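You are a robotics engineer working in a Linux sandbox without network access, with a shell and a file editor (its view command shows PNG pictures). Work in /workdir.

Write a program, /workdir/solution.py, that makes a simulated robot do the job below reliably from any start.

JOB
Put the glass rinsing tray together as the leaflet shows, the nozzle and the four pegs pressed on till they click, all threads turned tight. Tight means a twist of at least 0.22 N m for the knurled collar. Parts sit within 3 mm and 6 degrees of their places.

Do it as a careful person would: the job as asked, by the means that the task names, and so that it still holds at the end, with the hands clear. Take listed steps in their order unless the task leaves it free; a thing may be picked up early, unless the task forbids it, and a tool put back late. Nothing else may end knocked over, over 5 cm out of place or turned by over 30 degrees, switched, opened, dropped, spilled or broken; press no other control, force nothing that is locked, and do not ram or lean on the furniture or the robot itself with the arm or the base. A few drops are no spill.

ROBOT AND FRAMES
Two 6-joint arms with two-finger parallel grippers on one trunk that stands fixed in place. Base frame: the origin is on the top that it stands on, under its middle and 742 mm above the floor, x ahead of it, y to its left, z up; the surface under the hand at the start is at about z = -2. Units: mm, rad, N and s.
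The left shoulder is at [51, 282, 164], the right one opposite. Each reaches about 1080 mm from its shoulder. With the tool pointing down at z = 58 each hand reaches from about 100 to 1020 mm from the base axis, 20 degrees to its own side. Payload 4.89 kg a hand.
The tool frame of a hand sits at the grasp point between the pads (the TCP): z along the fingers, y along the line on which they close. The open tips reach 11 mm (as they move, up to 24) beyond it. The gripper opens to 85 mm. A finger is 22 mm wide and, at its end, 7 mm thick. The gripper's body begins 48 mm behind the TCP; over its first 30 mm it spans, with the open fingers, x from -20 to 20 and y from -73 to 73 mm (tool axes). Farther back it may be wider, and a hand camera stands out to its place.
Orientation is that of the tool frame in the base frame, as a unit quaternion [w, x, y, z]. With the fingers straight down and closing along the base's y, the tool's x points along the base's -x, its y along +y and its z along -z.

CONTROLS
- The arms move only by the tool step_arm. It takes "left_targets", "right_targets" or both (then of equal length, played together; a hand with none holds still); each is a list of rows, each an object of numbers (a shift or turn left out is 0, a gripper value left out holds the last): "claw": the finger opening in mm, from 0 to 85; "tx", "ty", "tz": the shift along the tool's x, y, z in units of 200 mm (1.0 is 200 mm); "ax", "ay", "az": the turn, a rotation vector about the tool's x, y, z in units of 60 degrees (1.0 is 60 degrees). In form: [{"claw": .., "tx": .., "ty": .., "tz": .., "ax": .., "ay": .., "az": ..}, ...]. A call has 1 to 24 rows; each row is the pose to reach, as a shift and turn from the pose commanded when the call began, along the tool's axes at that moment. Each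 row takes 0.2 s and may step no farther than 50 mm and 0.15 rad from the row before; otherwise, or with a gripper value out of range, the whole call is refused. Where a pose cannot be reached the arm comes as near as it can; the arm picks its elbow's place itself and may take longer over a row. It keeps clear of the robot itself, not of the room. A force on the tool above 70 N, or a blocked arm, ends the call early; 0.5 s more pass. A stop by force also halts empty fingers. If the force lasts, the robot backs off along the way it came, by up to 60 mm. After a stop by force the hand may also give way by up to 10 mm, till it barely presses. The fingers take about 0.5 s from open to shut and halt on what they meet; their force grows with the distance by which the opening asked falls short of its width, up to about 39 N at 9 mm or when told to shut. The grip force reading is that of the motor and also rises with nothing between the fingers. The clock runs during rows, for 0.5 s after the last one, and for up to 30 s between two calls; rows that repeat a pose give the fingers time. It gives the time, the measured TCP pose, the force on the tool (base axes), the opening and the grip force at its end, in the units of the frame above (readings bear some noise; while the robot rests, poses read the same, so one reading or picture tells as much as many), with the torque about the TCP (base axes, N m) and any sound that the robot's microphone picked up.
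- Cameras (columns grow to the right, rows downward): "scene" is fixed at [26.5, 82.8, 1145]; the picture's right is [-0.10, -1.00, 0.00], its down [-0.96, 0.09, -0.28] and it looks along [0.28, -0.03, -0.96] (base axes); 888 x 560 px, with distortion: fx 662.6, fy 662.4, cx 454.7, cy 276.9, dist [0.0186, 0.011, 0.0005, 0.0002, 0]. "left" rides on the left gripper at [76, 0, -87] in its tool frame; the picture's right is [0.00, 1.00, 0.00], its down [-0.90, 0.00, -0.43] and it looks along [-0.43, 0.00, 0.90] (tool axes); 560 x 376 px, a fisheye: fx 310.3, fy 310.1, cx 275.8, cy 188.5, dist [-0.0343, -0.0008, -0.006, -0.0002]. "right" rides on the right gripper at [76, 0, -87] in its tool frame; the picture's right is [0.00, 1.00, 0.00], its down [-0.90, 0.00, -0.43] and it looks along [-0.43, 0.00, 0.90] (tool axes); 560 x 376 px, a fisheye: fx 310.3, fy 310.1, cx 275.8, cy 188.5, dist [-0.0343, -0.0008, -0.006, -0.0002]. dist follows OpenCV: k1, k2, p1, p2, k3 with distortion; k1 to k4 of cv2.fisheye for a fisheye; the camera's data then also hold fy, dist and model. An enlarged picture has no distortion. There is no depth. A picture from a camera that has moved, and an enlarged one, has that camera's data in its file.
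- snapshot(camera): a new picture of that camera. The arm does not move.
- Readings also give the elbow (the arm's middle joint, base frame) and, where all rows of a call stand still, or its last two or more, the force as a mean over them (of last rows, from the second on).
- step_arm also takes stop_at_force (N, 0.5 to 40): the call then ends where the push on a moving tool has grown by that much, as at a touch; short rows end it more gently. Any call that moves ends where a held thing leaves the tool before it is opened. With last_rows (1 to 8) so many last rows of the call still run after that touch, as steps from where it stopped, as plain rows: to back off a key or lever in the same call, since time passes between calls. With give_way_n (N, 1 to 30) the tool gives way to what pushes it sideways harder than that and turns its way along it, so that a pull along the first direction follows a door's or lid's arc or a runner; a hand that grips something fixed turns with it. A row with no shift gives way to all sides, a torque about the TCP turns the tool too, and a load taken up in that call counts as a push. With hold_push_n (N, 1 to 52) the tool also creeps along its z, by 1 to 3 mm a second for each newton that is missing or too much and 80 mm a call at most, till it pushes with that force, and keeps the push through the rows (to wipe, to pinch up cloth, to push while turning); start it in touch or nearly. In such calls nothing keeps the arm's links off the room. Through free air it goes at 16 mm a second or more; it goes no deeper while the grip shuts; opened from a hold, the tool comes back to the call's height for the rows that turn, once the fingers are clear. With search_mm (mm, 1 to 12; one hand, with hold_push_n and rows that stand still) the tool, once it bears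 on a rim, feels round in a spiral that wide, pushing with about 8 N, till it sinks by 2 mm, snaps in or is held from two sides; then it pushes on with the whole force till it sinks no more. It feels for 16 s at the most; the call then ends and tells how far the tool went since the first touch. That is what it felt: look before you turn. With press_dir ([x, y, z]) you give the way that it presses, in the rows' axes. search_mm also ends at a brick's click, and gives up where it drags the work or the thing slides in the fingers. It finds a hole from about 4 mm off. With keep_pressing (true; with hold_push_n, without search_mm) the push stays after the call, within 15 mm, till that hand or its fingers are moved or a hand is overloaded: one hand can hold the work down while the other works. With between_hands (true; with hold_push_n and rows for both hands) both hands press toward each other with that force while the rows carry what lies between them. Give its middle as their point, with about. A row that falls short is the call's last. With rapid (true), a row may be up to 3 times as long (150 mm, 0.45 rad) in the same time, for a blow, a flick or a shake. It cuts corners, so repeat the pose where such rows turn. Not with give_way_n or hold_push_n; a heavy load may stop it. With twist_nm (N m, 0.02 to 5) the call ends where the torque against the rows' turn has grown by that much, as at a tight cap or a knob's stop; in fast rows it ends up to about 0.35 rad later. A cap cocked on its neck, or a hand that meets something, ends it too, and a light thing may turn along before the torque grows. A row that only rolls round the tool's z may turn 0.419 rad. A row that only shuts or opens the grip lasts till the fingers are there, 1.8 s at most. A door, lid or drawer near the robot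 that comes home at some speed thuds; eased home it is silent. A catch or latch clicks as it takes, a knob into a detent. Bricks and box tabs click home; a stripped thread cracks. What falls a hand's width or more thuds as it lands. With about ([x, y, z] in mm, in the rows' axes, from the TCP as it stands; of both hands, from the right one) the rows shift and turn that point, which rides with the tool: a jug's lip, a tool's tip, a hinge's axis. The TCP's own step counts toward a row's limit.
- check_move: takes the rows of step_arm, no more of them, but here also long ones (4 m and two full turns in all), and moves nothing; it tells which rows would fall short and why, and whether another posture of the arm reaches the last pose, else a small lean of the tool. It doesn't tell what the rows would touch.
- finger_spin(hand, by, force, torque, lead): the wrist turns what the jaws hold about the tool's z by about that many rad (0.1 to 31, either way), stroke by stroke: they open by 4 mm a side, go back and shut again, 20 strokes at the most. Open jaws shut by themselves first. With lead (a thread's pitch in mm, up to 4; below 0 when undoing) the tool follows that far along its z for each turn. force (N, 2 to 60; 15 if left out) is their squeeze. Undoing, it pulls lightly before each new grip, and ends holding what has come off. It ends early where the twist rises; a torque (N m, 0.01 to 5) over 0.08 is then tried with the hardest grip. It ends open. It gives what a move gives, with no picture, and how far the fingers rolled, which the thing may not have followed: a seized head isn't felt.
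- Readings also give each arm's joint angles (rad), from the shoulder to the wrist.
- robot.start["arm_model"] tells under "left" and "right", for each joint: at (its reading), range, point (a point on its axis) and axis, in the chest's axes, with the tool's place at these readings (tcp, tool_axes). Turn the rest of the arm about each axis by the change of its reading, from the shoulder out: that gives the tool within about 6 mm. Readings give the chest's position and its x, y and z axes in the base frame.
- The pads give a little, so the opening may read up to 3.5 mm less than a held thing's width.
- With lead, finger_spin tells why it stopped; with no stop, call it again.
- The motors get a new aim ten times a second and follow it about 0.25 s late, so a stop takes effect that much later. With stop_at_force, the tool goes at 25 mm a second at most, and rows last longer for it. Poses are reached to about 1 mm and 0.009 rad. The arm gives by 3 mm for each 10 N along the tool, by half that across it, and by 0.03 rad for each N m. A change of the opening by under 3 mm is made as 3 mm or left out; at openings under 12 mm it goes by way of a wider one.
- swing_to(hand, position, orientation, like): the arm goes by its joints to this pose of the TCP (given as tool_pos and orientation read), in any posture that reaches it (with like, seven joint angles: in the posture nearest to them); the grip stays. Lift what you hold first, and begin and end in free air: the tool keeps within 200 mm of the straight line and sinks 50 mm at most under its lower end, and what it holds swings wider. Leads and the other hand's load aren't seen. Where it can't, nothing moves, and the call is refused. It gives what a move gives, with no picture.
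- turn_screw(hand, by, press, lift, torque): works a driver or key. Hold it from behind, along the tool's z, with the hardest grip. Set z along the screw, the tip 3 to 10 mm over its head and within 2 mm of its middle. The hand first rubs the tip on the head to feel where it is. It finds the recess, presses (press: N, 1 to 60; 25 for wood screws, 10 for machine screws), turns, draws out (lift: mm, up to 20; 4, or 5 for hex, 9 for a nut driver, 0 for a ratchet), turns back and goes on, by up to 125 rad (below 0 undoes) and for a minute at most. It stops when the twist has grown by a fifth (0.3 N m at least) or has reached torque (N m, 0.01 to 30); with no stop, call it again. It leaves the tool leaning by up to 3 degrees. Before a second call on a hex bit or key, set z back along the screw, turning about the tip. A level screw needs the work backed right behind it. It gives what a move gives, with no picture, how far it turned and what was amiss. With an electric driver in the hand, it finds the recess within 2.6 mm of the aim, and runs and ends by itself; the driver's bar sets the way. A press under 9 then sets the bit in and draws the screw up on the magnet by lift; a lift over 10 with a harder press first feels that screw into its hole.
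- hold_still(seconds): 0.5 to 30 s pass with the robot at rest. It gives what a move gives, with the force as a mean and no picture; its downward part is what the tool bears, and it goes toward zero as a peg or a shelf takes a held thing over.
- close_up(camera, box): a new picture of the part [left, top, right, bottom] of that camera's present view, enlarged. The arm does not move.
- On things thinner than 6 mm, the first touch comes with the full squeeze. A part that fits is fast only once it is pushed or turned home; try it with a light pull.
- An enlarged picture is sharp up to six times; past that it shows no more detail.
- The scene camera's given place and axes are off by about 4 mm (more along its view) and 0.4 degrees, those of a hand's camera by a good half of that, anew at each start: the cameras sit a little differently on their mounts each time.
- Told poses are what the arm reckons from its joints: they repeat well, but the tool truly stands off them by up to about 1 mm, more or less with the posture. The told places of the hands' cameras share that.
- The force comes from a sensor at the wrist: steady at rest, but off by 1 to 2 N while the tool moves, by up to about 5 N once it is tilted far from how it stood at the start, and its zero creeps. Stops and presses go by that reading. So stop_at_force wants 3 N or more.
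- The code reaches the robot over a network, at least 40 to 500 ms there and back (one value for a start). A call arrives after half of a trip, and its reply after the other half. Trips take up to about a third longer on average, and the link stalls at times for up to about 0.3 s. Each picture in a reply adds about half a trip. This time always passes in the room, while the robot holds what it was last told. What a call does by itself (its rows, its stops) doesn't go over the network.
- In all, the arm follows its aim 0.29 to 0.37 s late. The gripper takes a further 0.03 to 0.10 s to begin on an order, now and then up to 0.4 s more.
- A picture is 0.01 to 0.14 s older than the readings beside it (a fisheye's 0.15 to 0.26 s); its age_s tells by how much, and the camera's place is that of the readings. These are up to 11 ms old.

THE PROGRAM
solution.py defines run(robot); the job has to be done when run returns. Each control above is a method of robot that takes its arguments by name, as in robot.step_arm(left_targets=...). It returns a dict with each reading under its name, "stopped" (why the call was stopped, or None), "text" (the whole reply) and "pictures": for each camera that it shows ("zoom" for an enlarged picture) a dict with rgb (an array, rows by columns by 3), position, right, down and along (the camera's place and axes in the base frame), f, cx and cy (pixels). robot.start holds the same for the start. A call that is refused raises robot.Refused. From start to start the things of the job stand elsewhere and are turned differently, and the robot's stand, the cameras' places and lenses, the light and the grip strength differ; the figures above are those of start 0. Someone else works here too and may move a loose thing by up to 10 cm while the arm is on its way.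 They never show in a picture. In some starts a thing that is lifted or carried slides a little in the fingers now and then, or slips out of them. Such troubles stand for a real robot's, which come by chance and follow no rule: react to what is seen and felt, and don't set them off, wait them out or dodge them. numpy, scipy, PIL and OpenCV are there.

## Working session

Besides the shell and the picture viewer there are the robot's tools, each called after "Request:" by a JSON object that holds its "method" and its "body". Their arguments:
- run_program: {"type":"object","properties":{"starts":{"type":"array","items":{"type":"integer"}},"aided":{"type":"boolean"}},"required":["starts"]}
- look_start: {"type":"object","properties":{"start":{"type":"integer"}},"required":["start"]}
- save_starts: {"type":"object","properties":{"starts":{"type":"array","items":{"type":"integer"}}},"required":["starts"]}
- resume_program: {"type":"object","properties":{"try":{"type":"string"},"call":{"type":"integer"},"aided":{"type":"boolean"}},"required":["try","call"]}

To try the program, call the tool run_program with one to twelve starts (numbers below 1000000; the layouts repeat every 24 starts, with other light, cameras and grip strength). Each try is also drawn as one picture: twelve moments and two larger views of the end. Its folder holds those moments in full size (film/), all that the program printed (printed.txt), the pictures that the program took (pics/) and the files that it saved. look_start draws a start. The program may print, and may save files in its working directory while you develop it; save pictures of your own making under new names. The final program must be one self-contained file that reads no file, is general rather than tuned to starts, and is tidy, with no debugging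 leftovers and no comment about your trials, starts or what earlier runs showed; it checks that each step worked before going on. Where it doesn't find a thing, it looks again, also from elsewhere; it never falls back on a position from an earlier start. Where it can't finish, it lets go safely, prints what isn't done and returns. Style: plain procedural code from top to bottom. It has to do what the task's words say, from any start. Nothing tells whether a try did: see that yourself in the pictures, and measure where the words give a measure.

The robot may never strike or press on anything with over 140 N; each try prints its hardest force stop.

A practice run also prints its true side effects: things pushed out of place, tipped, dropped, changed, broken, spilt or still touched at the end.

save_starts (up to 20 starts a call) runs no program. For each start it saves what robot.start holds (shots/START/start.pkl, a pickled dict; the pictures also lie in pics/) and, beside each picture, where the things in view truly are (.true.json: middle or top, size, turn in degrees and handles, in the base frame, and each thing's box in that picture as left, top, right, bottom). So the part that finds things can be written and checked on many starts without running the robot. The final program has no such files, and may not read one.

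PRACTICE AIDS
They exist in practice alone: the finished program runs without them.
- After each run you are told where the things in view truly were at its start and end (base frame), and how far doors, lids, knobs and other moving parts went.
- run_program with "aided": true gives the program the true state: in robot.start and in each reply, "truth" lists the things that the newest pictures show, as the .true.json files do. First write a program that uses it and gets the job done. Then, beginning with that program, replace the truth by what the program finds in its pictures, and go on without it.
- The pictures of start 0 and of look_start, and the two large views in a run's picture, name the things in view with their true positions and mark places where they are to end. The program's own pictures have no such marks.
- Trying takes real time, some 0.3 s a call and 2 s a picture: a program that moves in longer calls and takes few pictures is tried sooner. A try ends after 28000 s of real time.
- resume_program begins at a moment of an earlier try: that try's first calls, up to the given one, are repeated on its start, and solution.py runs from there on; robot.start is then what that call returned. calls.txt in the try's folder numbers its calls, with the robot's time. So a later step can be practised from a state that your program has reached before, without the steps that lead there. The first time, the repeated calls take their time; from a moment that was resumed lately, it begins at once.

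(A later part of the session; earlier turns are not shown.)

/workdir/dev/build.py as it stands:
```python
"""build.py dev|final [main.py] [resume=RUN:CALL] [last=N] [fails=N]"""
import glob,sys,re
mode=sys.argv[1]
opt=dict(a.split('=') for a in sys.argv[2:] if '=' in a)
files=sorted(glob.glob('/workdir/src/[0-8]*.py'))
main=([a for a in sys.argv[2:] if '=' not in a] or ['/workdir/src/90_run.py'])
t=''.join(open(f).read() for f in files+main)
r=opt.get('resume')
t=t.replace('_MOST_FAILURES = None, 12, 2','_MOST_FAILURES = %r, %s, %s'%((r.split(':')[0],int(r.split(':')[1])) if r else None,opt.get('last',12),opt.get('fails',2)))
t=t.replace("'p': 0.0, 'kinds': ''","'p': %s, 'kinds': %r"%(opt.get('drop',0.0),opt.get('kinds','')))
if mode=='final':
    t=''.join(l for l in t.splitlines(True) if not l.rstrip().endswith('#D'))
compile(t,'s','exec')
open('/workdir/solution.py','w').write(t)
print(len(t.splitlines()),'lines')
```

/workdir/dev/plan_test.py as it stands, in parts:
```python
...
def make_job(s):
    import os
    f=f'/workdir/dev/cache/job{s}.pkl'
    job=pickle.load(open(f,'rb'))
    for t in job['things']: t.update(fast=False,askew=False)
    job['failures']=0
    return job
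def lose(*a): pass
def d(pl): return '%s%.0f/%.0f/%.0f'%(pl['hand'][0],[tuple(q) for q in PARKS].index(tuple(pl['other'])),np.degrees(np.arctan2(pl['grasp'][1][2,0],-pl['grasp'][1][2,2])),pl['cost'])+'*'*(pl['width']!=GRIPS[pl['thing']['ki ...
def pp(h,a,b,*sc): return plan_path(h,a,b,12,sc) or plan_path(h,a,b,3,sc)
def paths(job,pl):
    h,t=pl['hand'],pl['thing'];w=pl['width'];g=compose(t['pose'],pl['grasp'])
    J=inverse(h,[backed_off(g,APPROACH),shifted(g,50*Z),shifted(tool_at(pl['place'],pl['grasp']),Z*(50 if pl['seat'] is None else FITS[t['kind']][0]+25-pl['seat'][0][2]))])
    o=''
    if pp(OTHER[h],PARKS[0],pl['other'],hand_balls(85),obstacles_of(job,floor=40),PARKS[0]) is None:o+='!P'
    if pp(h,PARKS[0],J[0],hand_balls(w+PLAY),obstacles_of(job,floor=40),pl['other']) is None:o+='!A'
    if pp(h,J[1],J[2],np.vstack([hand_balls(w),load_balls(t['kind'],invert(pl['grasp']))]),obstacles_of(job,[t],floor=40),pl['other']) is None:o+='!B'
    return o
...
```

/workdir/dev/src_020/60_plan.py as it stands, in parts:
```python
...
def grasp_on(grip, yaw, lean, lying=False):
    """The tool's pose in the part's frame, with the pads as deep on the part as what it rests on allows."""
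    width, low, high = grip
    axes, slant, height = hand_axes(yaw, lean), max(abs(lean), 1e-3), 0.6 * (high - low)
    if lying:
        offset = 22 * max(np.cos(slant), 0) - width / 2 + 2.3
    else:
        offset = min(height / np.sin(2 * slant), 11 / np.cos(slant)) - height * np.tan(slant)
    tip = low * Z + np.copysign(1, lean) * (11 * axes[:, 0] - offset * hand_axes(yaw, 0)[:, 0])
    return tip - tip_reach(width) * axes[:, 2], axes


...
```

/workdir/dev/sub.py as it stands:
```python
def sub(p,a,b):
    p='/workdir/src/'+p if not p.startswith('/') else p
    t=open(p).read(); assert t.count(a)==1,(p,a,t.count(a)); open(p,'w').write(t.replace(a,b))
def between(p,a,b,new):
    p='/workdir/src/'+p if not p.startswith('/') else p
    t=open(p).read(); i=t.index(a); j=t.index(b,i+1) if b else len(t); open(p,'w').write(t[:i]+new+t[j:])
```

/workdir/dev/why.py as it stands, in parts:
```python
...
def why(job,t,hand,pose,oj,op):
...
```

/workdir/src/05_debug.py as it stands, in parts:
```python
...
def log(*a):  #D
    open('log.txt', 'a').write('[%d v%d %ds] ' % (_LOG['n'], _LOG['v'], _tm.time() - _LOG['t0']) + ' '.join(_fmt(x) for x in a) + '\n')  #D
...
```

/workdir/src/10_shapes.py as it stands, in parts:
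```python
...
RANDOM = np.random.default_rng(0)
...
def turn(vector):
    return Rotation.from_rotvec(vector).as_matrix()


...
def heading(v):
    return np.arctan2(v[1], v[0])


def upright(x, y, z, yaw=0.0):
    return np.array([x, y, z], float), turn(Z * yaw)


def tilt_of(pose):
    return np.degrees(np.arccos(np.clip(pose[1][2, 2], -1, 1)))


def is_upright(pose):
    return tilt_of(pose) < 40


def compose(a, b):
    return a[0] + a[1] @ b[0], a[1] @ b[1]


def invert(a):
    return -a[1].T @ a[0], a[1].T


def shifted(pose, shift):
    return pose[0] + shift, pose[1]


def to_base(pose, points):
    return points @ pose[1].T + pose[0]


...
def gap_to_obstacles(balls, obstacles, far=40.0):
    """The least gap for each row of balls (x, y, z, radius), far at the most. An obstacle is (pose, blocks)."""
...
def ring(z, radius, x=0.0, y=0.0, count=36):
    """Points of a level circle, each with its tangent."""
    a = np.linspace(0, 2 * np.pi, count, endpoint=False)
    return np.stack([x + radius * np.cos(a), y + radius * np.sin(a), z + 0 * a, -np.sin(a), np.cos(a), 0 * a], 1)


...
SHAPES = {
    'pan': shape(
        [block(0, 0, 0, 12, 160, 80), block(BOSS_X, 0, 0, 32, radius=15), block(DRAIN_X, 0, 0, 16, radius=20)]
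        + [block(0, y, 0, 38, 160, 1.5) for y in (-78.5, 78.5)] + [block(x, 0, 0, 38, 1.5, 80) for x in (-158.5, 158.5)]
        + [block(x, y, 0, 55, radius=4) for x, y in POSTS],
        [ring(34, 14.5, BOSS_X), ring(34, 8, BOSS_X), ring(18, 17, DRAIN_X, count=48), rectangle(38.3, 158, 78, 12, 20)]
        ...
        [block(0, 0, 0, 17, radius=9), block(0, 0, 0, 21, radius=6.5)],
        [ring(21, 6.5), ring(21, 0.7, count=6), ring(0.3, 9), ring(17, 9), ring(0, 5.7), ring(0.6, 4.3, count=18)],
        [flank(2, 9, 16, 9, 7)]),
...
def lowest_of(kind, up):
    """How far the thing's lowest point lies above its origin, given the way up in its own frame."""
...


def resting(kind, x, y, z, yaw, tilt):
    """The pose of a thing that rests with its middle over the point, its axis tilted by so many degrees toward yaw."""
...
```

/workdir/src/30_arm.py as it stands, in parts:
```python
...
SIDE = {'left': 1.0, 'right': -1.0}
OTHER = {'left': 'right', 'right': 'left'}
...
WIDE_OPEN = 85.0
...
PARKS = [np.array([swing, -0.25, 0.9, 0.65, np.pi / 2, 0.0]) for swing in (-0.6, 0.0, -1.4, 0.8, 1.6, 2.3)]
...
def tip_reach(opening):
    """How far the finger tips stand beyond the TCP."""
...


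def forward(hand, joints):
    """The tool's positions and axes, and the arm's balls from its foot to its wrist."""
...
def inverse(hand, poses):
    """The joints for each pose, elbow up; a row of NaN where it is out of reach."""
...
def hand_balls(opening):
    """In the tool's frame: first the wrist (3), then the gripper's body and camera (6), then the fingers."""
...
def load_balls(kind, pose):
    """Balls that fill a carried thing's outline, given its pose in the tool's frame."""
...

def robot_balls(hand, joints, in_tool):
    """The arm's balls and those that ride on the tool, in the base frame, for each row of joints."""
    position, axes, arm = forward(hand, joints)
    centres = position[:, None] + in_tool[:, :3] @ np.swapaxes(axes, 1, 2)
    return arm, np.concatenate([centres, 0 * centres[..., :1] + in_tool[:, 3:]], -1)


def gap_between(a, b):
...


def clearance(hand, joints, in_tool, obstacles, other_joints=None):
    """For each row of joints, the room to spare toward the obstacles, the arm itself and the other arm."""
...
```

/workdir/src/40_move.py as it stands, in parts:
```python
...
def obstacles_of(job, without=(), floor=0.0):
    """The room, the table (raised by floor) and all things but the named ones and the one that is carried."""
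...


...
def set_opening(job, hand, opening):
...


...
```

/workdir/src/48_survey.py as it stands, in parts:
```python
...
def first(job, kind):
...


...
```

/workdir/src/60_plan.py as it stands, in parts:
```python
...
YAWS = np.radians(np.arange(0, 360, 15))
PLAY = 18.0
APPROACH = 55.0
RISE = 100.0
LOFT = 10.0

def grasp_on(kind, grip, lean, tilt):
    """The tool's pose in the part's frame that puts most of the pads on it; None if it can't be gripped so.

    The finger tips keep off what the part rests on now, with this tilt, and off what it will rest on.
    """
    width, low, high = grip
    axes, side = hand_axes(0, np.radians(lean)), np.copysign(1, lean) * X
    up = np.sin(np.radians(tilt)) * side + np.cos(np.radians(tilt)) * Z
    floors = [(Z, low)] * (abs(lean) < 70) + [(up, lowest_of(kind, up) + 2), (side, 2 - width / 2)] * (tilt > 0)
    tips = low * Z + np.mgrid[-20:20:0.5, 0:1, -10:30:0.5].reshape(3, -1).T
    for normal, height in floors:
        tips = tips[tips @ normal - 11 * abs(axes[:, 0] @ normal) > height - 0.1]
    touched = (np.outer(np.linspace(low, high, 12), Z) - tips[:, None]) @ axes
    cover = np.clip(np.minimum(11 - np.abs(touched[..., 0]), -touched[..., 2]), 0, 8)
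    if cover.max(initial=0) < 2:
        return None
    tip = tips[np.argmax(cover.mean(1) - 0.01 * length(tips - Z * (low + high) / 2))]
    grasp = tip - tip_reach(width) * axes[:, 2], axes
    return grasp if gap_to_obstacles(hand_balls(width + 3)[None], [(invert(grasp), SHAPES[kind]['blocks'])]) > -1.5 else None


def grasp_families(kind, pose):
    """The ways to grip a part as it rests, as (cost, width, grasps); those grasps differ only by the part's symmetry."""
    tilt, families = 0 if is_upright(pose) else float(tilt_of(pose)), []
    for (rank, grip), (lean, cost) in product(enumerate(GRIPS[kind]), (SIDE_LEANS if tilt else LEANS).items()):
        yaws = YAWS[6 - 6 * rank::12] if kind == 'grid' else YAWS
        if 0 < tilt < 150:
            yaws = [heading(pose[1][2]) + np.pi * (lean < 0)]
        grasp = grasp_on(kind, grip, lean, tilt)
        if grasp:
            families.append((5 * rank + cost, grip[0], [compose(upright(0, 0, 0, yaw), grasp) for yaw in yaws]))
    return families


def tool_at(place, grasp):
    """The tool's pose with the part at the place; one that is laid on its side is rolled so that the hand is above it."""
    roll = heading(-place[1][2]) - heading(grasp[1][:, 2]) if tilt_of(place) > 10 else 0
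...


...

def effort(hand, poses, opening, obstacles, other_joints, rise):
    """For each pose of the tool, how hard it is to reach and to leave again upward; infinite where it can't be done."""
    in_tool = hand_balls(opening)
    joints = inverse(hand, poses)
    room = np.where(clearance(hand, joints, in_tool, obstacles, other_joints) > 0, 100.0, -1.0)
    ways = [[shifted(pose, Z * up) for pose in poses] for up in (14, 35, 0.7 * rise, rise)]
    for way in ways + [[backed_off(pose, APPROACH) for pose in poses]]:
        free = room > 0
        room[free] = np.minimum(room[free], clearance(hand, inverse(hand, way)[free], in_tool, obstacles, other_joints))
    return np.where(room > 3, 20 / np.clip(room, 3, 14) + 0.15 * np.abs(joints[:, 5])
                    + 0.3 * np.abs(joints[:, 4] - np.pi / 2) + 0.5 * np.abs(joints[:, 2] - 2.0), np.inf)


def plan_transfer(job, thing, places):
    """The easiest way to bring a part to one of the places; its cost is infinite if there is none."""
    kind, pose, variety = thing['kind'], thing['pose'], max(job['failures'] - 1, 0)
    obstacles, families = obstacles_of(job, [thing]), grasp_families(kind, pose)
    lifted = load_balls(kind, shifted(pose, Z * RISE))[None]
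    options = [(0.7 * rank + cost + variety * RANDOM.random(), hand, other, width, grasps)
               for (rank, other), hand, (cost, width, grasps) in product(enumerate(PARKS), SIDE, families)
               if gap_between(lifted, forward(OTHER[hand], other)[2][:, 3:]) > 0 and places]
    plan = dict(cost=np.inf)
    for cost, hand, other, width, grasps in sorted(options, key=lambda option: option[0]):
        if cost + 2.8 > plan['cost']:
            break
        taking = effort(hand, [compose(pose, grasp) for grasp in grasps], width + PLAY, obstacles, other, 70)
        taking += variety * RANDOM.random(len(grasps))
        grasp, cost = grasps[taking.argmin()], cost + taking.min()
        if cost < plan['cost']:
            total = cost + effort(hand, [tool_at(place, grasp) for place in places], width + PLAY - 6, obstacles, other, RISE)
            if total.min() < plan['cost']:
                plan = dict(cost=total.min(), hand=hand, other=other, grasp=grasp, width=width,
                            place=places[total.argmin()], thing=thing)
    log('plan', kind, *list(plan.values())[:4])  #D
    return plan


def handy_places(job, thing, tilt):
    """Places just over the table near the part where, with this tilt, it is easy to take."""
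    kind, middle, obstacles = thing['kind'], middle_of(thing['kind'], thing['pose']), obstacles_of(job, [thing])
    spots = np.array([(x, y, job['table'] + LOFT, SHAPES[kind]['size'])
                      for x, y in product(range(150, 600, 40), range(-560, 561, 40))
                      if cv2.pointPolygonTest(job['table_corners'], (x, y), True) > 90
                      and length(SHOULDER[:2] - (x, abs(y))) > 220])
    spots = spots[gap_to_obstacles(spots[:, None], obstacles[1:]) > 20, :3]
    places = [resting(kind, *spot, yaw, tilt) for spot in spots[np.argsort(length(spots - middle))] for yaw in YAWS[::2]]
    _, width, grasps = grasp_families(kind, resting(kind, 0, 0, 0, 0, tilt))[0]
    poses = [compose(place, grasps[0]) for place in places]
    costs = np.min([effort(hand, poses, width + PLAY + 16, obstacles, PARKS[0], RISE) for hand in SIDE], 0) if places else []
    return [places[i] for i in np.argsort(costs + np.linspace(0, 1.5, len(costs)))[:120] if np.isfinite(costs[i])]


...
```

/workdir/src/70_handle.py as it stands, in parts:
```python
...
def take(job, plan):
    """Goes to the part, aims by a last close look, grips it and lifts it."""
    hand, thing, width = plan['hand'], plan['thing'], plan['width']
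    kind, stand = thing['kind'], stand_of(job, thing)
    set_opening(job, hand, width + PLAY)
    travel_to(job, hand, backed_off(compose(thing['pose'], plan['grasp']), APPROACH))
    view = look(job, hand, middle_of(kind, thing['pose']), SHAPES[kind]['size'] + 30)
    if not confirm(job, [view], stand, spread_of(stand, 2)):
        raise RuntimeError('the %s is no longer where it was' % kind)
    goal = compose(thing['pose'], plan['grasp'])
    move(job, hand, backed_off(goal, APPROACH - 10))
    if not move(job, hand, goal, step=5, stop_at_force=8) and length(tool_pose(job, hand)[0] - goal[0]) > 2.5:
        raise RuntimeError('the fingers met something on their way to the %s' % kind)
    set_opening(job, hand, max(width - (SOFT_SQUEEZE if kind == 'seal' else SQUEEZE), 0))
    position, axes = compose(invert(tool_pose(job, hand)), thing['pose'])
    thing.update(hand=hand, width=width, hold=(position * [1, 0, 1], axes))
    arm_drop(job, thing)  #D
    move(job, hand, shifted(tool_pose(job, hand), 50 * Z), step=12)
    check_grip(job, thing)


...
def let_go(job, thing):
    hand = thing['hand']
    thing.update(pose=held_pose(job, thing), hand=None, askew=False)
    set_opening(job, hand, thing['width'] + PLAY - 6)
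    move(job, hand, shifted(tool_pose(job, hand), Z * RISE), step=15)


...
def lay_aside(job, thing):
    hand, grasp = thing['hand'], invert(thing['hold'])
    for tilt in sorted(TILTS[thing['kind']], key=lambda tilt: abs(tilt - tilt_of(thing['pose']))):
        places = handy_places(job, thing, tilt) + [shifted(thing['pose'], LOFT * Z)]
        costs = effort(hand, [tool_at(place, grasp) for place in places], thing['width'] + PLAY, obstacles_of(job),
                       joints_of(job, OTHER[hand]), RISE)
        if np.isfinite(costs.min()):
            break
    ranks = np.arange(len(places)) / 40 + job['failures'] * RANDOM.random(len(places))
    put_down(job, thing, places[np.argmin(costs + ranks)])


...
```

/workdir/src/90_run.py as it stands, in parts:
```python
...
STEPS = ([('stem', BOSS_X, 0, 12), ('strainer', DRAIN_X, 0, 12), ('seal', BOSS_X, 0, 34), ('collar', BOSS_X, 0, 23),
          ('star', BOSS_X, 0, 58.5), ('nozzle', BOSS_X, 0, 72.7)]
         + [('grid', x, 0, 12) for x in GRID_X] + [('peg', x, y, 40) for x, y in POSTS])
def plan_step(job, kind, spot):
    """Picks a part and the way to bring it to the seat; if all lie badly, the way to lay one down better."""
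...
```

View /workdir/v/a.png

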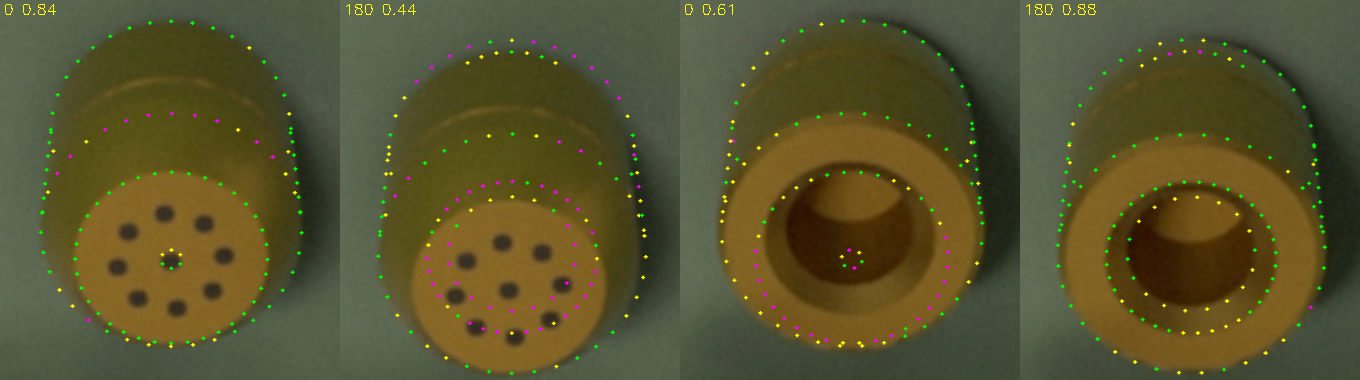

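```bash
cd /workdir && python3 - <<'E'
exec(open('dev/sub.py').read())
sub('10_shapes.py',"ring(0, 5.7), ring(0.6, 4.3, count=18)],","ring(0, 5.8)],")
sub('60_plan.py','def grasp_families','''def endwise_grasps(kind, up, lean, aside):
    """The tool's poses that take a lying part by its two ends, for when it has rolled against something."""
    height = SHAPES[kind]['height']
    outward, across, _ = turn(Z * (heading(up) + lean)).T
    room = min(0, height * up[2]) - lowest_of(kind, up) - 2.5 + aside * across @ up - 11 * abs(across @ up)
    position = Z * height / 2 + aside * across + (tip_reach(height) - min(room, 10)) * outward
    return [(position, np.stack([-way * across, way * Z, -outward], 1)) for way in (-1, 1) if room > 2.5]


def grasp_families''')
sub('60_plan.py','''for yaw in yaws]))
    return families
''','''for yaw in yaws]))
    if 0 < tilt < 150:
        families += [(9 + 2 * abs(lean) + abs(aside) / 4, SHAPES[kind]['height'], endwise_grasps(kind, pose[1][2], lean, aside))
                     for lean, aside in product((0, -0.45, 0.45), (0, -7, 7))]
    return [family for family in families if family[2]]
''')
between('60_plan.py','def plan_transfer','def handy_places','''def plan_transfer(job, thing, places):
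    """The easiest way to bring a part to one of the places; its cost is infinite if there is none."""
    kind, pose, variety = thing['kind'], thing['pose'], max(job['failures'] - 1, 0)
    obstacles, options = obstacles_of(job, [thing]), []
    lifted = load_balls(kind, shifted(pose, Z * RISE))[None]
    for (cost, width, grasps), (play, extra) in product(grasp_families(kind, pose), ((PLAY, 0), (TIGHT_PLAY, 5))):
        opening = min(width + play, WIDE_OPEN)
        balls = hand_balls(opening)
        fitting = gap_to_obstacles(np.array([moved_balls(compose(pose, grasp), balls) for grasp in grasps]), obstacles) > 0
        options += [(cost + extra + 0.7 * rank + variety * RANDOM.random(), hand, other, width, opening,
                     [grasp for grasp, fits in zip(grasps, fitting) if fits])
                    for (rank, other), hand in product(enumerate(PARKS), SIDE)
                    if places and fitting.any() and gap_between(lifted, forward(OTHER[hand], other)[2][:, 3:]) > 0]
    plan = dict(cost=np.inf)
    for cost, hand, other, width, opening, grasps in sorted(options, key=lambda option: option[0]):
        if cost + 2.8 > plan['cost']:
            break
        taking = effort(hand, [compose(pose, grasp) for grasp in grasps], opening, obstacles, other, 70)
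        taking += variety * RANDOM.random(len(grasps))
        grasp, cost = grasps[taking.argmin()], cost + taking.min()
        if cost < plan['cost']:
            total = cost + effort(hand, [tool_at(place, grasp) for place in places], released(width), obstacles, other, RISE)
            if total.min() < plan['cost']:
                plan = dict(cost=total.min(), hand=hand, other=other, grasp=grasp, width=width, opening=opening,
                            place=places[total.argmin()], thing=thing)
    log('plan', kind, *list(plan.values())[:6])  #D
    return plan


''')
sub('60_plan.py','PLAY = 18.0\n','PLAY, TIGHT_PLAY = 18.0, 7.0\n')
sub('60_plan.py','def effort(','''def released(width):
    return min(width + 12, WIDE_OPEN)


def effort(''')
sub('60_plan.py','''        room[free] = np.minimum(room[free], clearance(hand, inverse(hand, way)[free], in_tool, obstacles, other_joints))
    return np.where(room > 3,''','''        room[free] = np.minimum(room[free], clearance(hand, inverse(hand, way)[free], in_tool, obstacles, other_joints))
    return np.where(room > 0.5,''')
sub('60_plan.py',"20 / np.clip(room, 3, 14)","20 / np.clip(room, 1.5, 14)")
sub('30_arm.py','def robot_balls','''def moved_balls(pose, balls):
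    return np.c_[to_base(pose, balls[:, :3]), balls[:, 3]]


def robot_balls''')
sub('70_handle.py',"set_opening(job, hand, width + PLAY)","set_opening(job, hand, plan['opening'])")
sub('70_handle.py',"set_opening(job, hand, thing['width'] + PLAY - 6)","set_opening(job, hand, released(thing['width']))")
sub('70_handle.py',"thing['width'] + PLAY, obstacles_of(job),","released(thing['width']), obstacles_of(job),")
E
cat > /tmp/t.py <<'E'
exec(open('/workdir/dev/why.py').read())
for k,tilt in (('nozzle',90),('collar',90),('strainer',125),('seal',90),('stem',90),('peg',94.3),('seal',0),('nozzle',0),('nozzle',180),('collar',180)):
    job=make_job(45);t=first(job,k);t.update(base=None,seat=None,askew=True)
    spot=[s for s in STEPS if s[0]==k][0][1:];pan=first(job,'pan')['pose']
    for yaw in (0,3.14):
        t['pose']=compose(pan,resting(k,0,80+SHAPES[k]['radius'],0,yaw,tilt));o='';t0=time.time()
        for i in range(4):
            try: pl=plan_step(job,k,spot)
            except RuntimeError: o+=' NONE';break
            o+=' %s w%d/%d->%d'%(d(pl),pl['width'],pl['opening'],tilt_of(pl['place']))+paths(job,pl)
            if pl['seat'] is not None: break
            t['pose']=shifted(pl['place'],-LOFT*Z)
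            if is_upright(t['pose']): t['pose']=upright(*t['pose'][0][:2],job['table'])
        print(k,tilt,yaw,o,'%.0fs'%(time.time()-t0))
E
sed -i "s/hand_balls(w+PLAY)/hand_balls(pl['opening'])/" dev/plan_test.py; OMP_NUM_THREADS=1 python3 /tmp/t.py
```

```text
Traceback (most recent call last):
  File "/tmp/t.py", line 10, in <module>
    o+=' %s w%d/%d->%d'%(d(pl),pl['width'],pl['opening'],tilt_of(pl['place']))+paths(job,pl)
                         ~^^^^
  File "<string>", line 14, in d
TypeError: can't multiply sequence by non-int of type 'numpy.bool'
```

```bash
cd /workdir && sed -i "s/'\*'\*(pl\['width'\]/'*'*int(pl['width']/" dev/plan_test.py; OMP_NUM_THREADS=1 python3 /tmp/t.py
```

```text
nozzle 90 0  r0/0/19* w21/39->89 l0/-42/3 w18/36->0 l0/0/3 w18/36->0 7s
nozzle 90 3.14  r0/-0/19* w21/39->89 l0/-42/4 w18/36->0 l0/0/3 w18/36->0 7s
collar 90 0  l0/66/8 w42/60->0 l0/0/3 w42/60->0 2s
collar 90 3.14  l0/110/10 w42/60->89 r0/-42/4 w42/60->0 l0/0/3 w42/60->0 11s
strainer 125 0  NONE 2s
strainer 125 3.14  NONE 2s
seal 90 0  r0/0/15* w8/26->89 r0/56/5 w26/44->0 l0/0/3 w26/44->0 9s
seal 90 3.14  r0/-0/15* w8/26->89 l0/56/6 w26/44->0 l0/0/3 w26/44->0 10s
stem 90 0  NONE 1s
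stem 90 3.14  NONE 1s
peg 94.3 0  r0/0/16* w71/85->94 r0/-42/4 w24/42->0 2s
peg 94.3 3.14  l0/-0/16* w71/85->94 l0/-42/4 w24/42->0 2s
seal 0 0  NONE 2s
seal 0 3.14  NONE 2s
nozzle 0 0  NONE 2s
nozzle 0 3.14  NONE 2s
nozzle 180 0  l0/-140/14 w18/36->89 r0/-42/3 w18/36->0 r0/0/3 w18/36->0 5s
nozzle 180 3.14  l0/-140/14 w18/36->89 r0/-42/3 w18/36->0 r0/0/3 w18/36->0 5s
collar 180 0  l0/-140/11 w42/60->89 r0/-42/3 w42/60->0 r0/0/3 w42/60->0 4s
collar 180 3.14  l0/-140/11 w42/60->89 r0/-42/3 w42/60->0 r0/0/3 w42/60->0 4s
```

```bash
cd /workdir && python3 - <<'E'
exec(open('dev/sub.py').read())
sub('60_plan.py','def grasp_on(kind, grip, lean, tilt):','def grasp_on(kind, grip, lean, tilt, walled):')
sub('60_plan.py',"The finger tips keep off what the part rests on now, with this tilt, and off what it will rest on.","The finger tips keep off what the part rests on with this tilt, off what it will stand on and, if walled, off its far side.")
sub('60_plan.py',"[(up, lowest_of(kind, up) + 2), (side, 2 - width / 2)] * (tilt > 0)","[(up, lowest_of(kind, up) + 2)] * (tilt > 0) + [(side, 2 - width / 2)] * walled")
sub('60_plan.py','''        grasp = grasp_on(kind, grip, lean, tilt)
        if grasp:
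            families.append((5 * rank + cost, grip[0], [compose(upright(0, 0, 0, yaw), grasp) for yaw in yaws]))
''','''        for walled, extra in [(True, 0)] if tilt else [(False, 0), (True, 8)]:
            grasp = grasp_on(kind, grip, lean, tilt, walled)
            families.append((5 * rank + cost + extra, grip[0], [compose(upright(0, 0, 0, yaw), grasp) for yaw in yaws if grasp]))
''')
sub('60_plan.py',"(0, -7, 7))]","(0, -5, 5, -8.5, 8.5))]")
E
OMP_NUM_THREADS=1 python3 /tmp/t.py | grep -E 'stem|seal 0|nozzle 0'; OMP_NUM_THREADS=1 python3 dev/plan_test.py 0 1 9 12 13 15 20 21; python3 dev/build.py dev fails=4 drop=0.8
```

```text
stem 90 0  r0/0/25* w73/85->89 r0/-42/4 w12/30->0 2s
stem 90 3.14  l0/-0/25* w73/85->89 l0/-42/4 w12/30->0 3s
seal 0 0  l0/15/17 w26/44->0 0s
seal 0 3.14  l0/15/17 w26/44->0 0s
nozzle 0 0  r0/15/18 w18/36->0 1s
nozzle 0 3.14  r0/15/18 w18/36->0 1s
0 noz:l0/45/8 [l0/0/8*] [l0/0/8*] [l0/0/8*] gri:l0/0/8* [l0/0/9*] [l0/0/8*] [l0/0/8*] gri:l0/0/8* peg:r2/-50/7 15s
1 [l0/0/9*] [l0/0/8*] [l0/0/8*] gri:l0/0/8* [r1/0/10*] [r1/0/9*] [l0/0/9*] gri:l0/0/9* peg:r0/-50/6 [r0/136/12] peg:r0/-42/4 25s
9 sea:r0/45/10 [l0/0/9*] [l0/0/9*] [l0/0/9*] gri:l0/0/9* [r3/0/11*] [l0/15/10*] [l0/0/8*] gri:l0/0/8* peg:r0/66/6 peg:l2/66/7 peg:r0/-66/6 18s
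12 sta:r0/30/7 [l0/0/8*] [l0/0/8*] [l0/0/8*] gri:l0/0/8* [l0/45/13*] [l0/0/9*] [l0/0/9*] gri:l0/0/9* [r0/-94/8] peg:r0/-42/3 29s
13 sea:l0/30/6 sta:l3/0/6 [l0/0/8*] [l0/0/8*] [l0/0/8*] gri:l0/0/8* [l0/0/9*] [l0/0/9*] [l0/0/9*] gri:l0/0/9* [r0/-42/4] peg:l0/-34/5 [r0/-94/7] peg:l0/-42/4 56s
15 str:l0/45/9 col:r0/30/7 [l0/0/8*] [l0/0/8*] [l0/0/8*] gri:l0/0/8* [l0/0/9*] [l0/0/8*] [l0/0/8*] gri:l0/0/8* [r0/-50/5] peg:l0/-34/4 peg:r0/-66/6 [r0/110/9] peg:l0/-42/4 34s
20 [l0/0/9*] [l0/0/9*] [l0/0/9*] gri:l0/0/9* [l0/15/10*] [l0/0/8*] [l0/0/8*] gri:l0/0/8* [r0/136/10] peg:r0/-42/4 [r0/-66/12*] peg:r0/-42/3 24s
21 [l0/0/9*] [l0/0/8*] [l0/0/8*] gri:l0/0/8* [l0/45/13*] [l0/0/8*] [l0/0/8*] gri:l0/0/8* peg:r0/-66/6 [l3/56/7] peg:r0/-42/4 [r0/-42/8*] peg:r0/-42/3 25s
1686 lines
```

```bash
cd /workdir && python3 - <<'E'
exec(open('dev/sub.py').read())
sub('60_plan.py','''    grasp = tip - tip_reach(width) * axes[:, 2], axes
    return grasp if gap_to_obstacles(hand_balls(width + 3)[None], [(invert(grasp), SHAPES[kind]['blocks'])]) > -1.5 else None
''','''    return tip - tip_reach(width) * axes[:, 2], axes
''')
sub('60_plan.py','''    return [family for family in families if family[2]]
''','''    return [(cost, width, grasps) for cost, width, grasps in families
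            if grasps and gap_to_obstacles(hand_balls(width + 3)[None], [(invert(grasps[0]), SHAPES[kind]['blocks'])]) > -1.5]
''')
sub('60_plan.py',"None if it can't be gripped so.","None if that is too little.")
E
OMP_NUM_THREADS=1 python3 /tmp/t.py | grep -E 'stem|peg|strai'; OMP_NUM_THREADS=1 python3 dev/plan_test.py 0 1 9 12 13 15 20 21; python3 dev/build.py dev fails=4 drop=0.8
```

```text
strainer 125 0  NONE 2s
strainer 125 3.14  NONE 2s
stem 90 0  r0/0/25* w73/85->89 r0/-42/4 w12/30->0 2s
stem 90 3.14  l0/-0/25* w73/85->89 l0/-42/4 w12/30->0 3s
peg 94.3 0  r0/0/15* w71/85->94 r0/-42/4 w24/42->0 3s
peg 94.3 3.14  l0/-0/15* w71/85->94 l0/-42/4 w24/42->0 3s
0 noz:l0/45/8 peg:r2/-50/7 11s
1 peg:r0/-50/6 [r0/136/12] peg:r0/-42/4 13s
9 sea:r0/45/10 peg:r0/66/6 peg:l2/66/7 peg:r0/-66/6 7s
12 sta:r0/30/7 [l0/45/13*] gri:l0/0/4 [r0/-94/8] peg:r0/-42/3 23s
13 sea:l0/30/6 sta:l3/0/6 [r0/-42/4] peg:l0/-34/5 [r0/-94/7] peg:l0/-42/4 42s
15 str:l0/45/9 col:r0/30/7 [r0/-50/5] peg:l0/-34/4 peg:r0/-66/6 [r0/110/9] peg:l0/-42/4 27s
20 [r0/136/10] peg:r0/-42/4 [r0/-66/12*] peg:r0/-42/3 17s
21 gri:l0/45/8 peg:r0/-66/6 [l3/56/7] peg:r0/-42/4 [r0/-42/8*] peg:r0/-42/3 15s
1686 lines
```

Request:
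{"method": "run_program", "body": {"starts": [48,51,53,54,61,71], "aided": true}}

```text
start 48: the program ran to its end; ended at 1108 s after 563 calls; force stops 0; side effects: none; picture: runs/021_start48/film.png
truly, at the start (base frame, mm): rinser pan middle [234.0, 74.0, 20.0], turned 100.0 degrees; drain strainer middle [445.0, 154.0, 3.0], turned 168.0 degrees; valve stem middle [383.0, -284.0, 35.0], turned -113.0 degrees; red seal middle [390.0, 9.0, -3.0], turned 113.0 degrees; black rinser star middle [166.0, -185.0, 0.0], turned 112.0 degrees; drip grid middle [320.0, 331.0, 16.0], turned 89.0 degrees; drip grid middle [414.0, 491.0, 16.0], turned -66.0 degrees; knurled collar middle [270.0, -372.0, 5.0], turned 179.0 degrees; spray nozzle middle [187.0, 385.0, 3.0], turned 19.0 degrees; blue glass peg middle [564.0, -325.0, 3.0], turned 17.0 degrees; blue glass peg middle [459.0, -256.0, 3.0], turned 21.0 degrees; blue glass peg middle [517.0, -381.0, 3.0], turned -176.0 degrees; blue glass peg middle [396.0, -171.0, 3.0], turned 53.0 degrees; leaflet middle [594.0, 160.0, 125.0], turned -80.0 degrees; stem holder middle [383.0, -284.0, 4.0], turned -113.0 degrees
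truly, at the end (base frame, mm): rinser pan middle [234.0, 74.0, 20.0], turned 100.0 degrees; drain strainer middle [236.0, 60.0, 15.0], turned -178.0 degrees; valve stem middle [217.0, 169.0, 41.0], turned -34.0 degrees; red seal middle [216.0, 168.0, 31.0], turned 117.0 degrees; black rinser star middle [166.0, -185.0, 0.0], turned 112.0 degrees; drip grid middle [320.0, 331.0, 16.0], turned 89.0 degrees; drip grid middle [414.0, 491.0, 16.0], turned -66.0 degrees; knurled collar middle [211.0, -426.0, 5.0], turned 179.0 degrees; spray nozzle middle [187.0, 385.0, 3.0], turned 19.0 degrees; blue glass peg middle [564.0, -325.0, 3.0], turned 17.0 degrees; blue glass peg middle [459.0, -256.0, 3.0], turned 21.0 degrees; blue glass peg middle [517.0, -381.0, 3.0], turned -176.0 degrees; blue glass peg middle [396.0, -171.0, 3.0], turned 53.0 degrees
At the stem: the arm stopped on its way: None
At the strainer: the arm stopped on its way: None
At the seal: the seal has slipped
At the collar: the collar has slipped
At the collar: the collar is no longer where it was
At the collar: the collar is no longer where it was
At the collar: the collar is no longer where it was
At the collar: the collar is no longer where it was
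Not done: collar, star, nozzle, grid, grid, peg, peg, peg, peg

start 51: the program ran to its end; ended at 1273 s after 596 calls; force stops 0; side effects: none; picture: runs/021_start51/film.png
truly, at the start (base frame, mm): rinser pan middle [293.0, -25.0, 18.0], turned -97.0 degrees; drain strainer middle [441.0, -91.0, 1.0], turned -46.0 degrees; valve stem middle [284.0, -485.0, 33.0], turned -122.0 degrees; red seal middle [428.0, -241.0, -5.0], turned 101.0 degrees; black rinser star middle [287.0, -309.0, -2.0], turned 180.0 degrees; drip grid middle [295.0, 197.0, 14.0], turned -98.0 degrees; drip grid middle [343.0, 378.0, 14.0], turned 82.0 degrees; knurled collar middle [186.0, -423.0, 3.0], turned 54.0 degrees; spray nozzle middle [399.0, 288.0, 1.0], turned 24.0 degrees; blue glass peg middle [448.0, -17.0, 1.0], turned -2.0 degrees; blue glass peg middle [412.0, -344.0, 1.0], turned 124.0 degrees; blue glass peg middle [397.0, -509.0, 1.0], turned -70.0 degrees; blue glass peg middle [162.0, -268.0, 1.0], turned 19.0 degrees; leaflet middle [605.0, -3.0, 124.0], turned -92.0 degrees; stem holder middle [284.0, -485.0, 2.0], turned -122.0 degrees
truly, at the end (base frame, mm): rinser pan middle [302.0, -26.0, 18.0], turned -95.0 degrees; drain strainer middle [303.0, -12.0, 13.0], turned -38.0 degrees; valve stem middle [293.0, -122.0, 39.0], turned 124.0 degrees; red seal middle [293.0, -122.0, 29.0], turned 137.0 degrees; black rinser star middle [287.0, -309.0, -2.0], turned 180.0 degrees; drip grid middle [295.0, 197.0, 14.0], turned -98.0 degrees; drip grid middle [343.0, 378.0, 14.0], turned 82.0 degrees; knurled collar middle [212.0, -423.0, 3.0], turned 50.0 degrees; spray nozzle middle [399.0, 288.0, 1.0], turned 24.0 degrees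; blue glass peg middle [448.0, -17.0, 1.0], turned -2.0 degrees; blue glass peg middle [473.0, -420.0, 1.0], turned -39.0 degrees; blue glass peg middle [397.0, -509.0, 1.0], turned -70.0 degrees; blue glass peg middle [162.0, -268.0, 1.0], turned 19.0 degrees
At the stem: the arm stopped on its way: None
At the strainer: the arm stopped on its way: None
At the collar: the collar has slipped
At the collar: the collar has slipped
At the collar: the collar has slipped
At the collar: no hand can bring the collar
At the collar: no hand can bring the collar
Not done: collar, star, nozzle, grid, grid, peg, peg, peg, peg

start 53: the program ran to its end; ended at 1923 s after 1128 calls; force stops 0; side effects: none; picture: runs/021_start53/film.png
truly, at the start (base frame, mm): rinser pan middle [258.0, 49.0, 24.0], turned -15.0 degrees; drain strainer middle [470.0, 116.0, 7.0], turned -15.0 degrees; valve stem middle [410.0, -438.0, 39.0], turned -100.0 degrees; red seal middle [169.0, -109.0, 1.0], turned 139.0 degrees; black rinser star middle [349.0, -184.0, 4.0], turned 25.0 degrees; drip grid middle [310.0, 251.0, 20.0], turned -81.0 degrees; drip grid middle [315.0, 421.0, 20.0], turned 41.0 degrees; knurled collar middle [542.0, -283.0, 9.0], turned -84.0 degrees; spray nozzle middle [448.0, 386.0, 7.0], turned 165.0 degrees; blue glass peg middle [360.0, -313.0, 7.0], turned 42.0 degrees; blue glass peg middle [225.0, -237.0, 7.0], turned 32.0 degrees; blue glass peg middle [470.0, -283.0, 7.0], turned -137.0 degrees; blue glass peg middle [520.0, -412.0, 7.0], turned 22.0 degrees; leaflet middle [618.0, -8.0, 129.0], turned -88.0 degrees; stem holder middle [410.0, -438.0, 8.0], turned -100.0 degrees
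truly, at the end (base frame, mm): rinser pan middle [258.0, 48.0, 24.0], turned -16.0 degrees; drain strainer middle [243.0, 52.0, 19.0], turned -46.0 degrees; valve stem middle [350.0, 23.0, 45.0], turned 154.0 degrees; black rinser star middle [350.0, 23.0, 63.0], turned 43.0 degrees; drip grid middle [154.0, 77.0, 32.0], turned 164.0 degrees; drip grid middle [243.0, 53.0, 32.0], turned -15.0 degrees; knurled collar middle [350.0, 23.0, 33.0], turned -33.0 degrees; spray nozzle middle [350.0, 23.0, 81.0], turned 86.0 degrees; blue glass peg middle [141.0, 31.0, 72.0], turned -120.0 degrees; blue glass peg middle [230.0, 6.0, 72.0], turned 179.0 degrees; blue glass peg middle [166.0, 124.0, 72.0], turned -147.0 degrees; blue glass peg middle [256.0, 99.0, 72.0], turned -123.0 degrees
At the stem: the arm stopped on its way: None
At the seal: the arm stopped on its way: None
At the collar: the collar has slipped
At the star: the star has slipped
At the nozzle: the arm stopped on its way: None
At the grid: the grid has slipped
At the grid: the arm stopped on its way: None
At the peg: the arm stopped on its way: None
At the peg: the peg has slipped
At the peg: the peg has slipped
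At the peg: the arm stopped on its way: None
The tray is put together.

start 54: the program ran to its end; ended at 919 s after 599 calls; force stops 0; side effects: none; picture: runs/021_start54/film.png
truly, at the start (base frame, mm): rinser pan middle [247.0, 82.0, 21.0], turned 174.0 degrees; drain strainer middle [441.0, 310.0, 4.0], turned -110.0 degrees; valve stem middle [412.0, -189.0, 36.0], turned -96.0 degrees; red seal middle [167.0, -322.0, -2.0], turned -32.0 degrees; black rinser star middle [84.0, -146.0, 0.0], turned -54.0 degrees; drip grid middle [311.0, 263.0, 16.0], turned -81.0 degrees; drip grid middle [339.0, 536.0, 16.0], turned 168.0 degrees; knurled collar middle [596.0, -166.0, 6.0], turned -141.0 degrees; spray nozzle middle [498.0, 493.0, 4.0], turned 45.0 degrees; blue glass peg middle [426.0, -283.0, 3.0], turned -128.0 degrees; blue glass peg middle [445.0, -61.0, 3.0], turned 165.0 degrees; blue glass peg middle [281.0, -114.0, 3.0], turned -80.0 degrees; blue glass peg middle [328.0, -369.0, 3.0], turned -91.0 degrees; leaflet middle [610.0, 178.0, 126.0], turned -99.0 degrees; stem holder middle [412.0, -189.0, 4.0], turned -96.0 degrees
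truly, at the end (base frame, mm): rinser pan middle [247.0, 82.0, 21.0], turned 174.0 degrees; drain strainer middle [261.0, 80.0, 16.0], turned -147.0 degrees; valve stem middle [151.0, 93.0, 42.0], turned -96.0 degrees; red seal middle [167.0, -322.0, -2.0], turned -32.0 degrees; black rinser star middle [84.0, -146.0, 0.0], turned -54.0 degrees; drip grid middle [311.0, 263.0, 16.0], turned -81.0 degrees; drip grid middle [339.0, 536.0, 16.0], turned 168.0 degrees; knurled collar middle [596.0, -166.0, 6.0], turned -141.0 degrees; spray nozzle middle [498.0, 493.0, 4.0], turned 45.0 degrees; blue glass peg middle [426.0, -283.0, 3.0], turned -128.0 degrees; blue glass peg middle [445.0, -61.0, 3.0], turned 165.0 degrees; blue glass peg middle [281.0, -114.0, 3.0], turned -80.0 degrees; blue glass peg middle [328.0, -369.0, 3.0], turned -91.0 degrees
At the stem: the stem has slipped
At the seal: the seal has slipped
At the seal: the seal was not found
At the seal: the seal was not found
At the seal: the seal was not found
At the seal: the seal was not found
Not done: seal, collar, star, nozzle, grid, grid, peg, peg, peg, peg

start 61: the program ran to its end; ended at 2033 s after 1122 calls; force stops 0; side effects: none; picture: runs/021_start61/film.png
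truly, at the start (base frame, mm): rinser pan middle [159.0, 187.0, 24.0], turned 1.0 degrees; drain strainer middle [510.0, 338.0, 7.0], turned -14.0 degrees; valve stem middle [422.0, -338.0, 39.0], turned -114.0 degrees; red seal middle [131.0, -25.0, 1.0], turned -150.0 degrees; black rinser star middle [181.0, -257.0, 4.0], turned -41.0 degrees; drip grid middle [417.0, 159.0, 20.0], turned -13.0 degrees; drip grid middle [326.0, 435.0, 20.0], turned 82.0 degrees; knurled collar middle [620.0, -283.0, 9.0], turned 146.0 degrees; spray nozzle middle [526.0, 279.0, 7.0], turned -24.0 degrees; blue glass peg middle [389.0, -388.0, 7.0], turned -179.0 degrees; blue glass peg middle [331.0, -299.0, 7.0], turned 140.0 degrees; blue glass peg middle [461.0, -216.0, 7.0], turned -7.0 degrees; blue glass peg middle [531.0, -104.0, 8.0], turned 97.0 degrees; leaflet middle [644.0, 39.0, 129.0], turned -83.0 degrees; stem holder middle [422.0, -338.0, 8.0], turned -114.0 degrees
truly, at the end (base frame, mm): rinser pan middle [159.0, 187.0, 24.0], turned 1.0 degrees; drain strainer middle [144.0, 187.0, 19.0], turned -58.0 degrees; red seal middle [255.0, 189.0, 35.0], turned -156.0 degrees; black rinser star middle [254.0, 188.0, 63.0], turned 2.0 degrees; drip grid middle [210.0, -7.0, 19.0], turned -86.0 degrees; drip grid middle [326.0, 435.0, 20.0], turned 82.0 degrees; knurled collar middle [255.0, 188.0, 33.0], turned -157.0 degrees; spray nozzle middle [253.0, 189.0, 81.0], turned -15.0 degrees; blue glass peg middle [389.0, -388.0, 7.0], turned -179.0 degrees; blue glass peg middle [330.0, -300.0, 7.0], turned 138.0 degrees; blue glass peg middle [383.0, -234.0, 7.0], turned 24.0 degrees; blue glass peg middle [531.0, -104.0, 8.0], turned 97.0 degrees
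At the stem: the arm stopped on its way: None
At the seal: the seal has slipped
At the star: the arm stopped on its way: None
At the nozzle: the nozzle has slipped
At the grid: the arm stopped on its way: None
At the grid: the grid was not found
At the grid: the grid was not found
At the grid: the grid was not found
At the grid: the grid was not found
Not done: grid, grid, peg, peg, peg, peg

start 71: the program ran to its end; ended at 2415 s after 1315 calls; force stops 0; side effects: none; picture: runs/021_start71/film.png
truly, at the start (base frame, mm): rinser pan middle [272.0, -93.0, 23.0], turned -88.0 degrees; drain strainer middle [147.0, -39.0, 6.0], turned 157.0 degrees; valve stem middle [357.0, -487.0, 38.0], turned -71.0 degrees; red seal middle [432.0, -198.0, 0.0], turned -165.0 degrees; black rinser star middle [350.0, -357.0, 2.0], turned -158.0 degrees; drip grid middle [309.0, 146.0, 18.0], turned -89.0 degrees; drip grid middle [324.0, 306.0, 18.0], turned -80.0 degrees; knurled collar middle [525.0, -503.0, 8.0], turned 42.0 degrees; spray nozzle middle [166.0, 119.0, 6.0], turned 44.0 degrees; blue glass peg middle [390.0, -50.0, 5.0], turned 105.0 degrees; blue glass peg middle [446.0, -542.0, 5.0], turned -154.0 degrees; blue glass peg middle [584.0, -382.0, 5.0], turned 35.0 degrees; stem holder middle [357.0, -487.0, 6.0], turned -71.0 degrees; leaflet middle [587.0, -108.0, 128.0], turned -93.0 degrees
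truly, at the end (base frame, mm): rinser pan middle [271.0, -92.0, 23.0], turned -89.0 degrees; drain strainer middle [270.0, -77.0, 18.0], turned -7.0 degrees; valve stem middle [272.0, -189.0, 44.0], turned 70.0 degrees; red seal middle [273.0, -188.0, 34.0], turned -159.0 degrees; black rinser star middle [272.0, -189.0, 61.0], turned -146.0 degrees; drip grid middle [269.0, 16.0, 30.0], turned -89.0 degrees; drip grid middle [271.0, -77.0, 30.0], turned -89.0 degrees; knurled collar middle [273.0, -188.0, 32.0], turned 93.0 degrees; spray nozzle middle [272.0, -189.0, 79.0], turned -11.0 degrees; blue glass peg middle [318.0, -76.0, 71.0], turned -74.0 degrees; blue glass peg middle [317.0, 17.0, 71.0], turned -82.0 degrees; blue glass peg middle [222.0, -79.0, 71.0], turned -3.0 degrees; blue glass peg middle [221.0, 15.0, 71.0], turned -89.0 degrees
At the stem: the arm stopped on its way: None
At the strainer: the arm stopped on its way: None
At the seal: the seal has slipped
At the collar: the collar has slipped
At the star: the star has slipped
At the nozzle: the arm stopped on its way: None
At the grid: the arm stopped on its way: None
At the peg: the arm stopped on its way: None
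At the peg: no hand can bring the peg
At the peg: no hand can bring the peg
At the peg: no hand can bring the peg
At the peg: the peg has slipped
At the peg: no hand can bring the peg
At the peg: the arm stopped on its way: None
The tray is put together.
```

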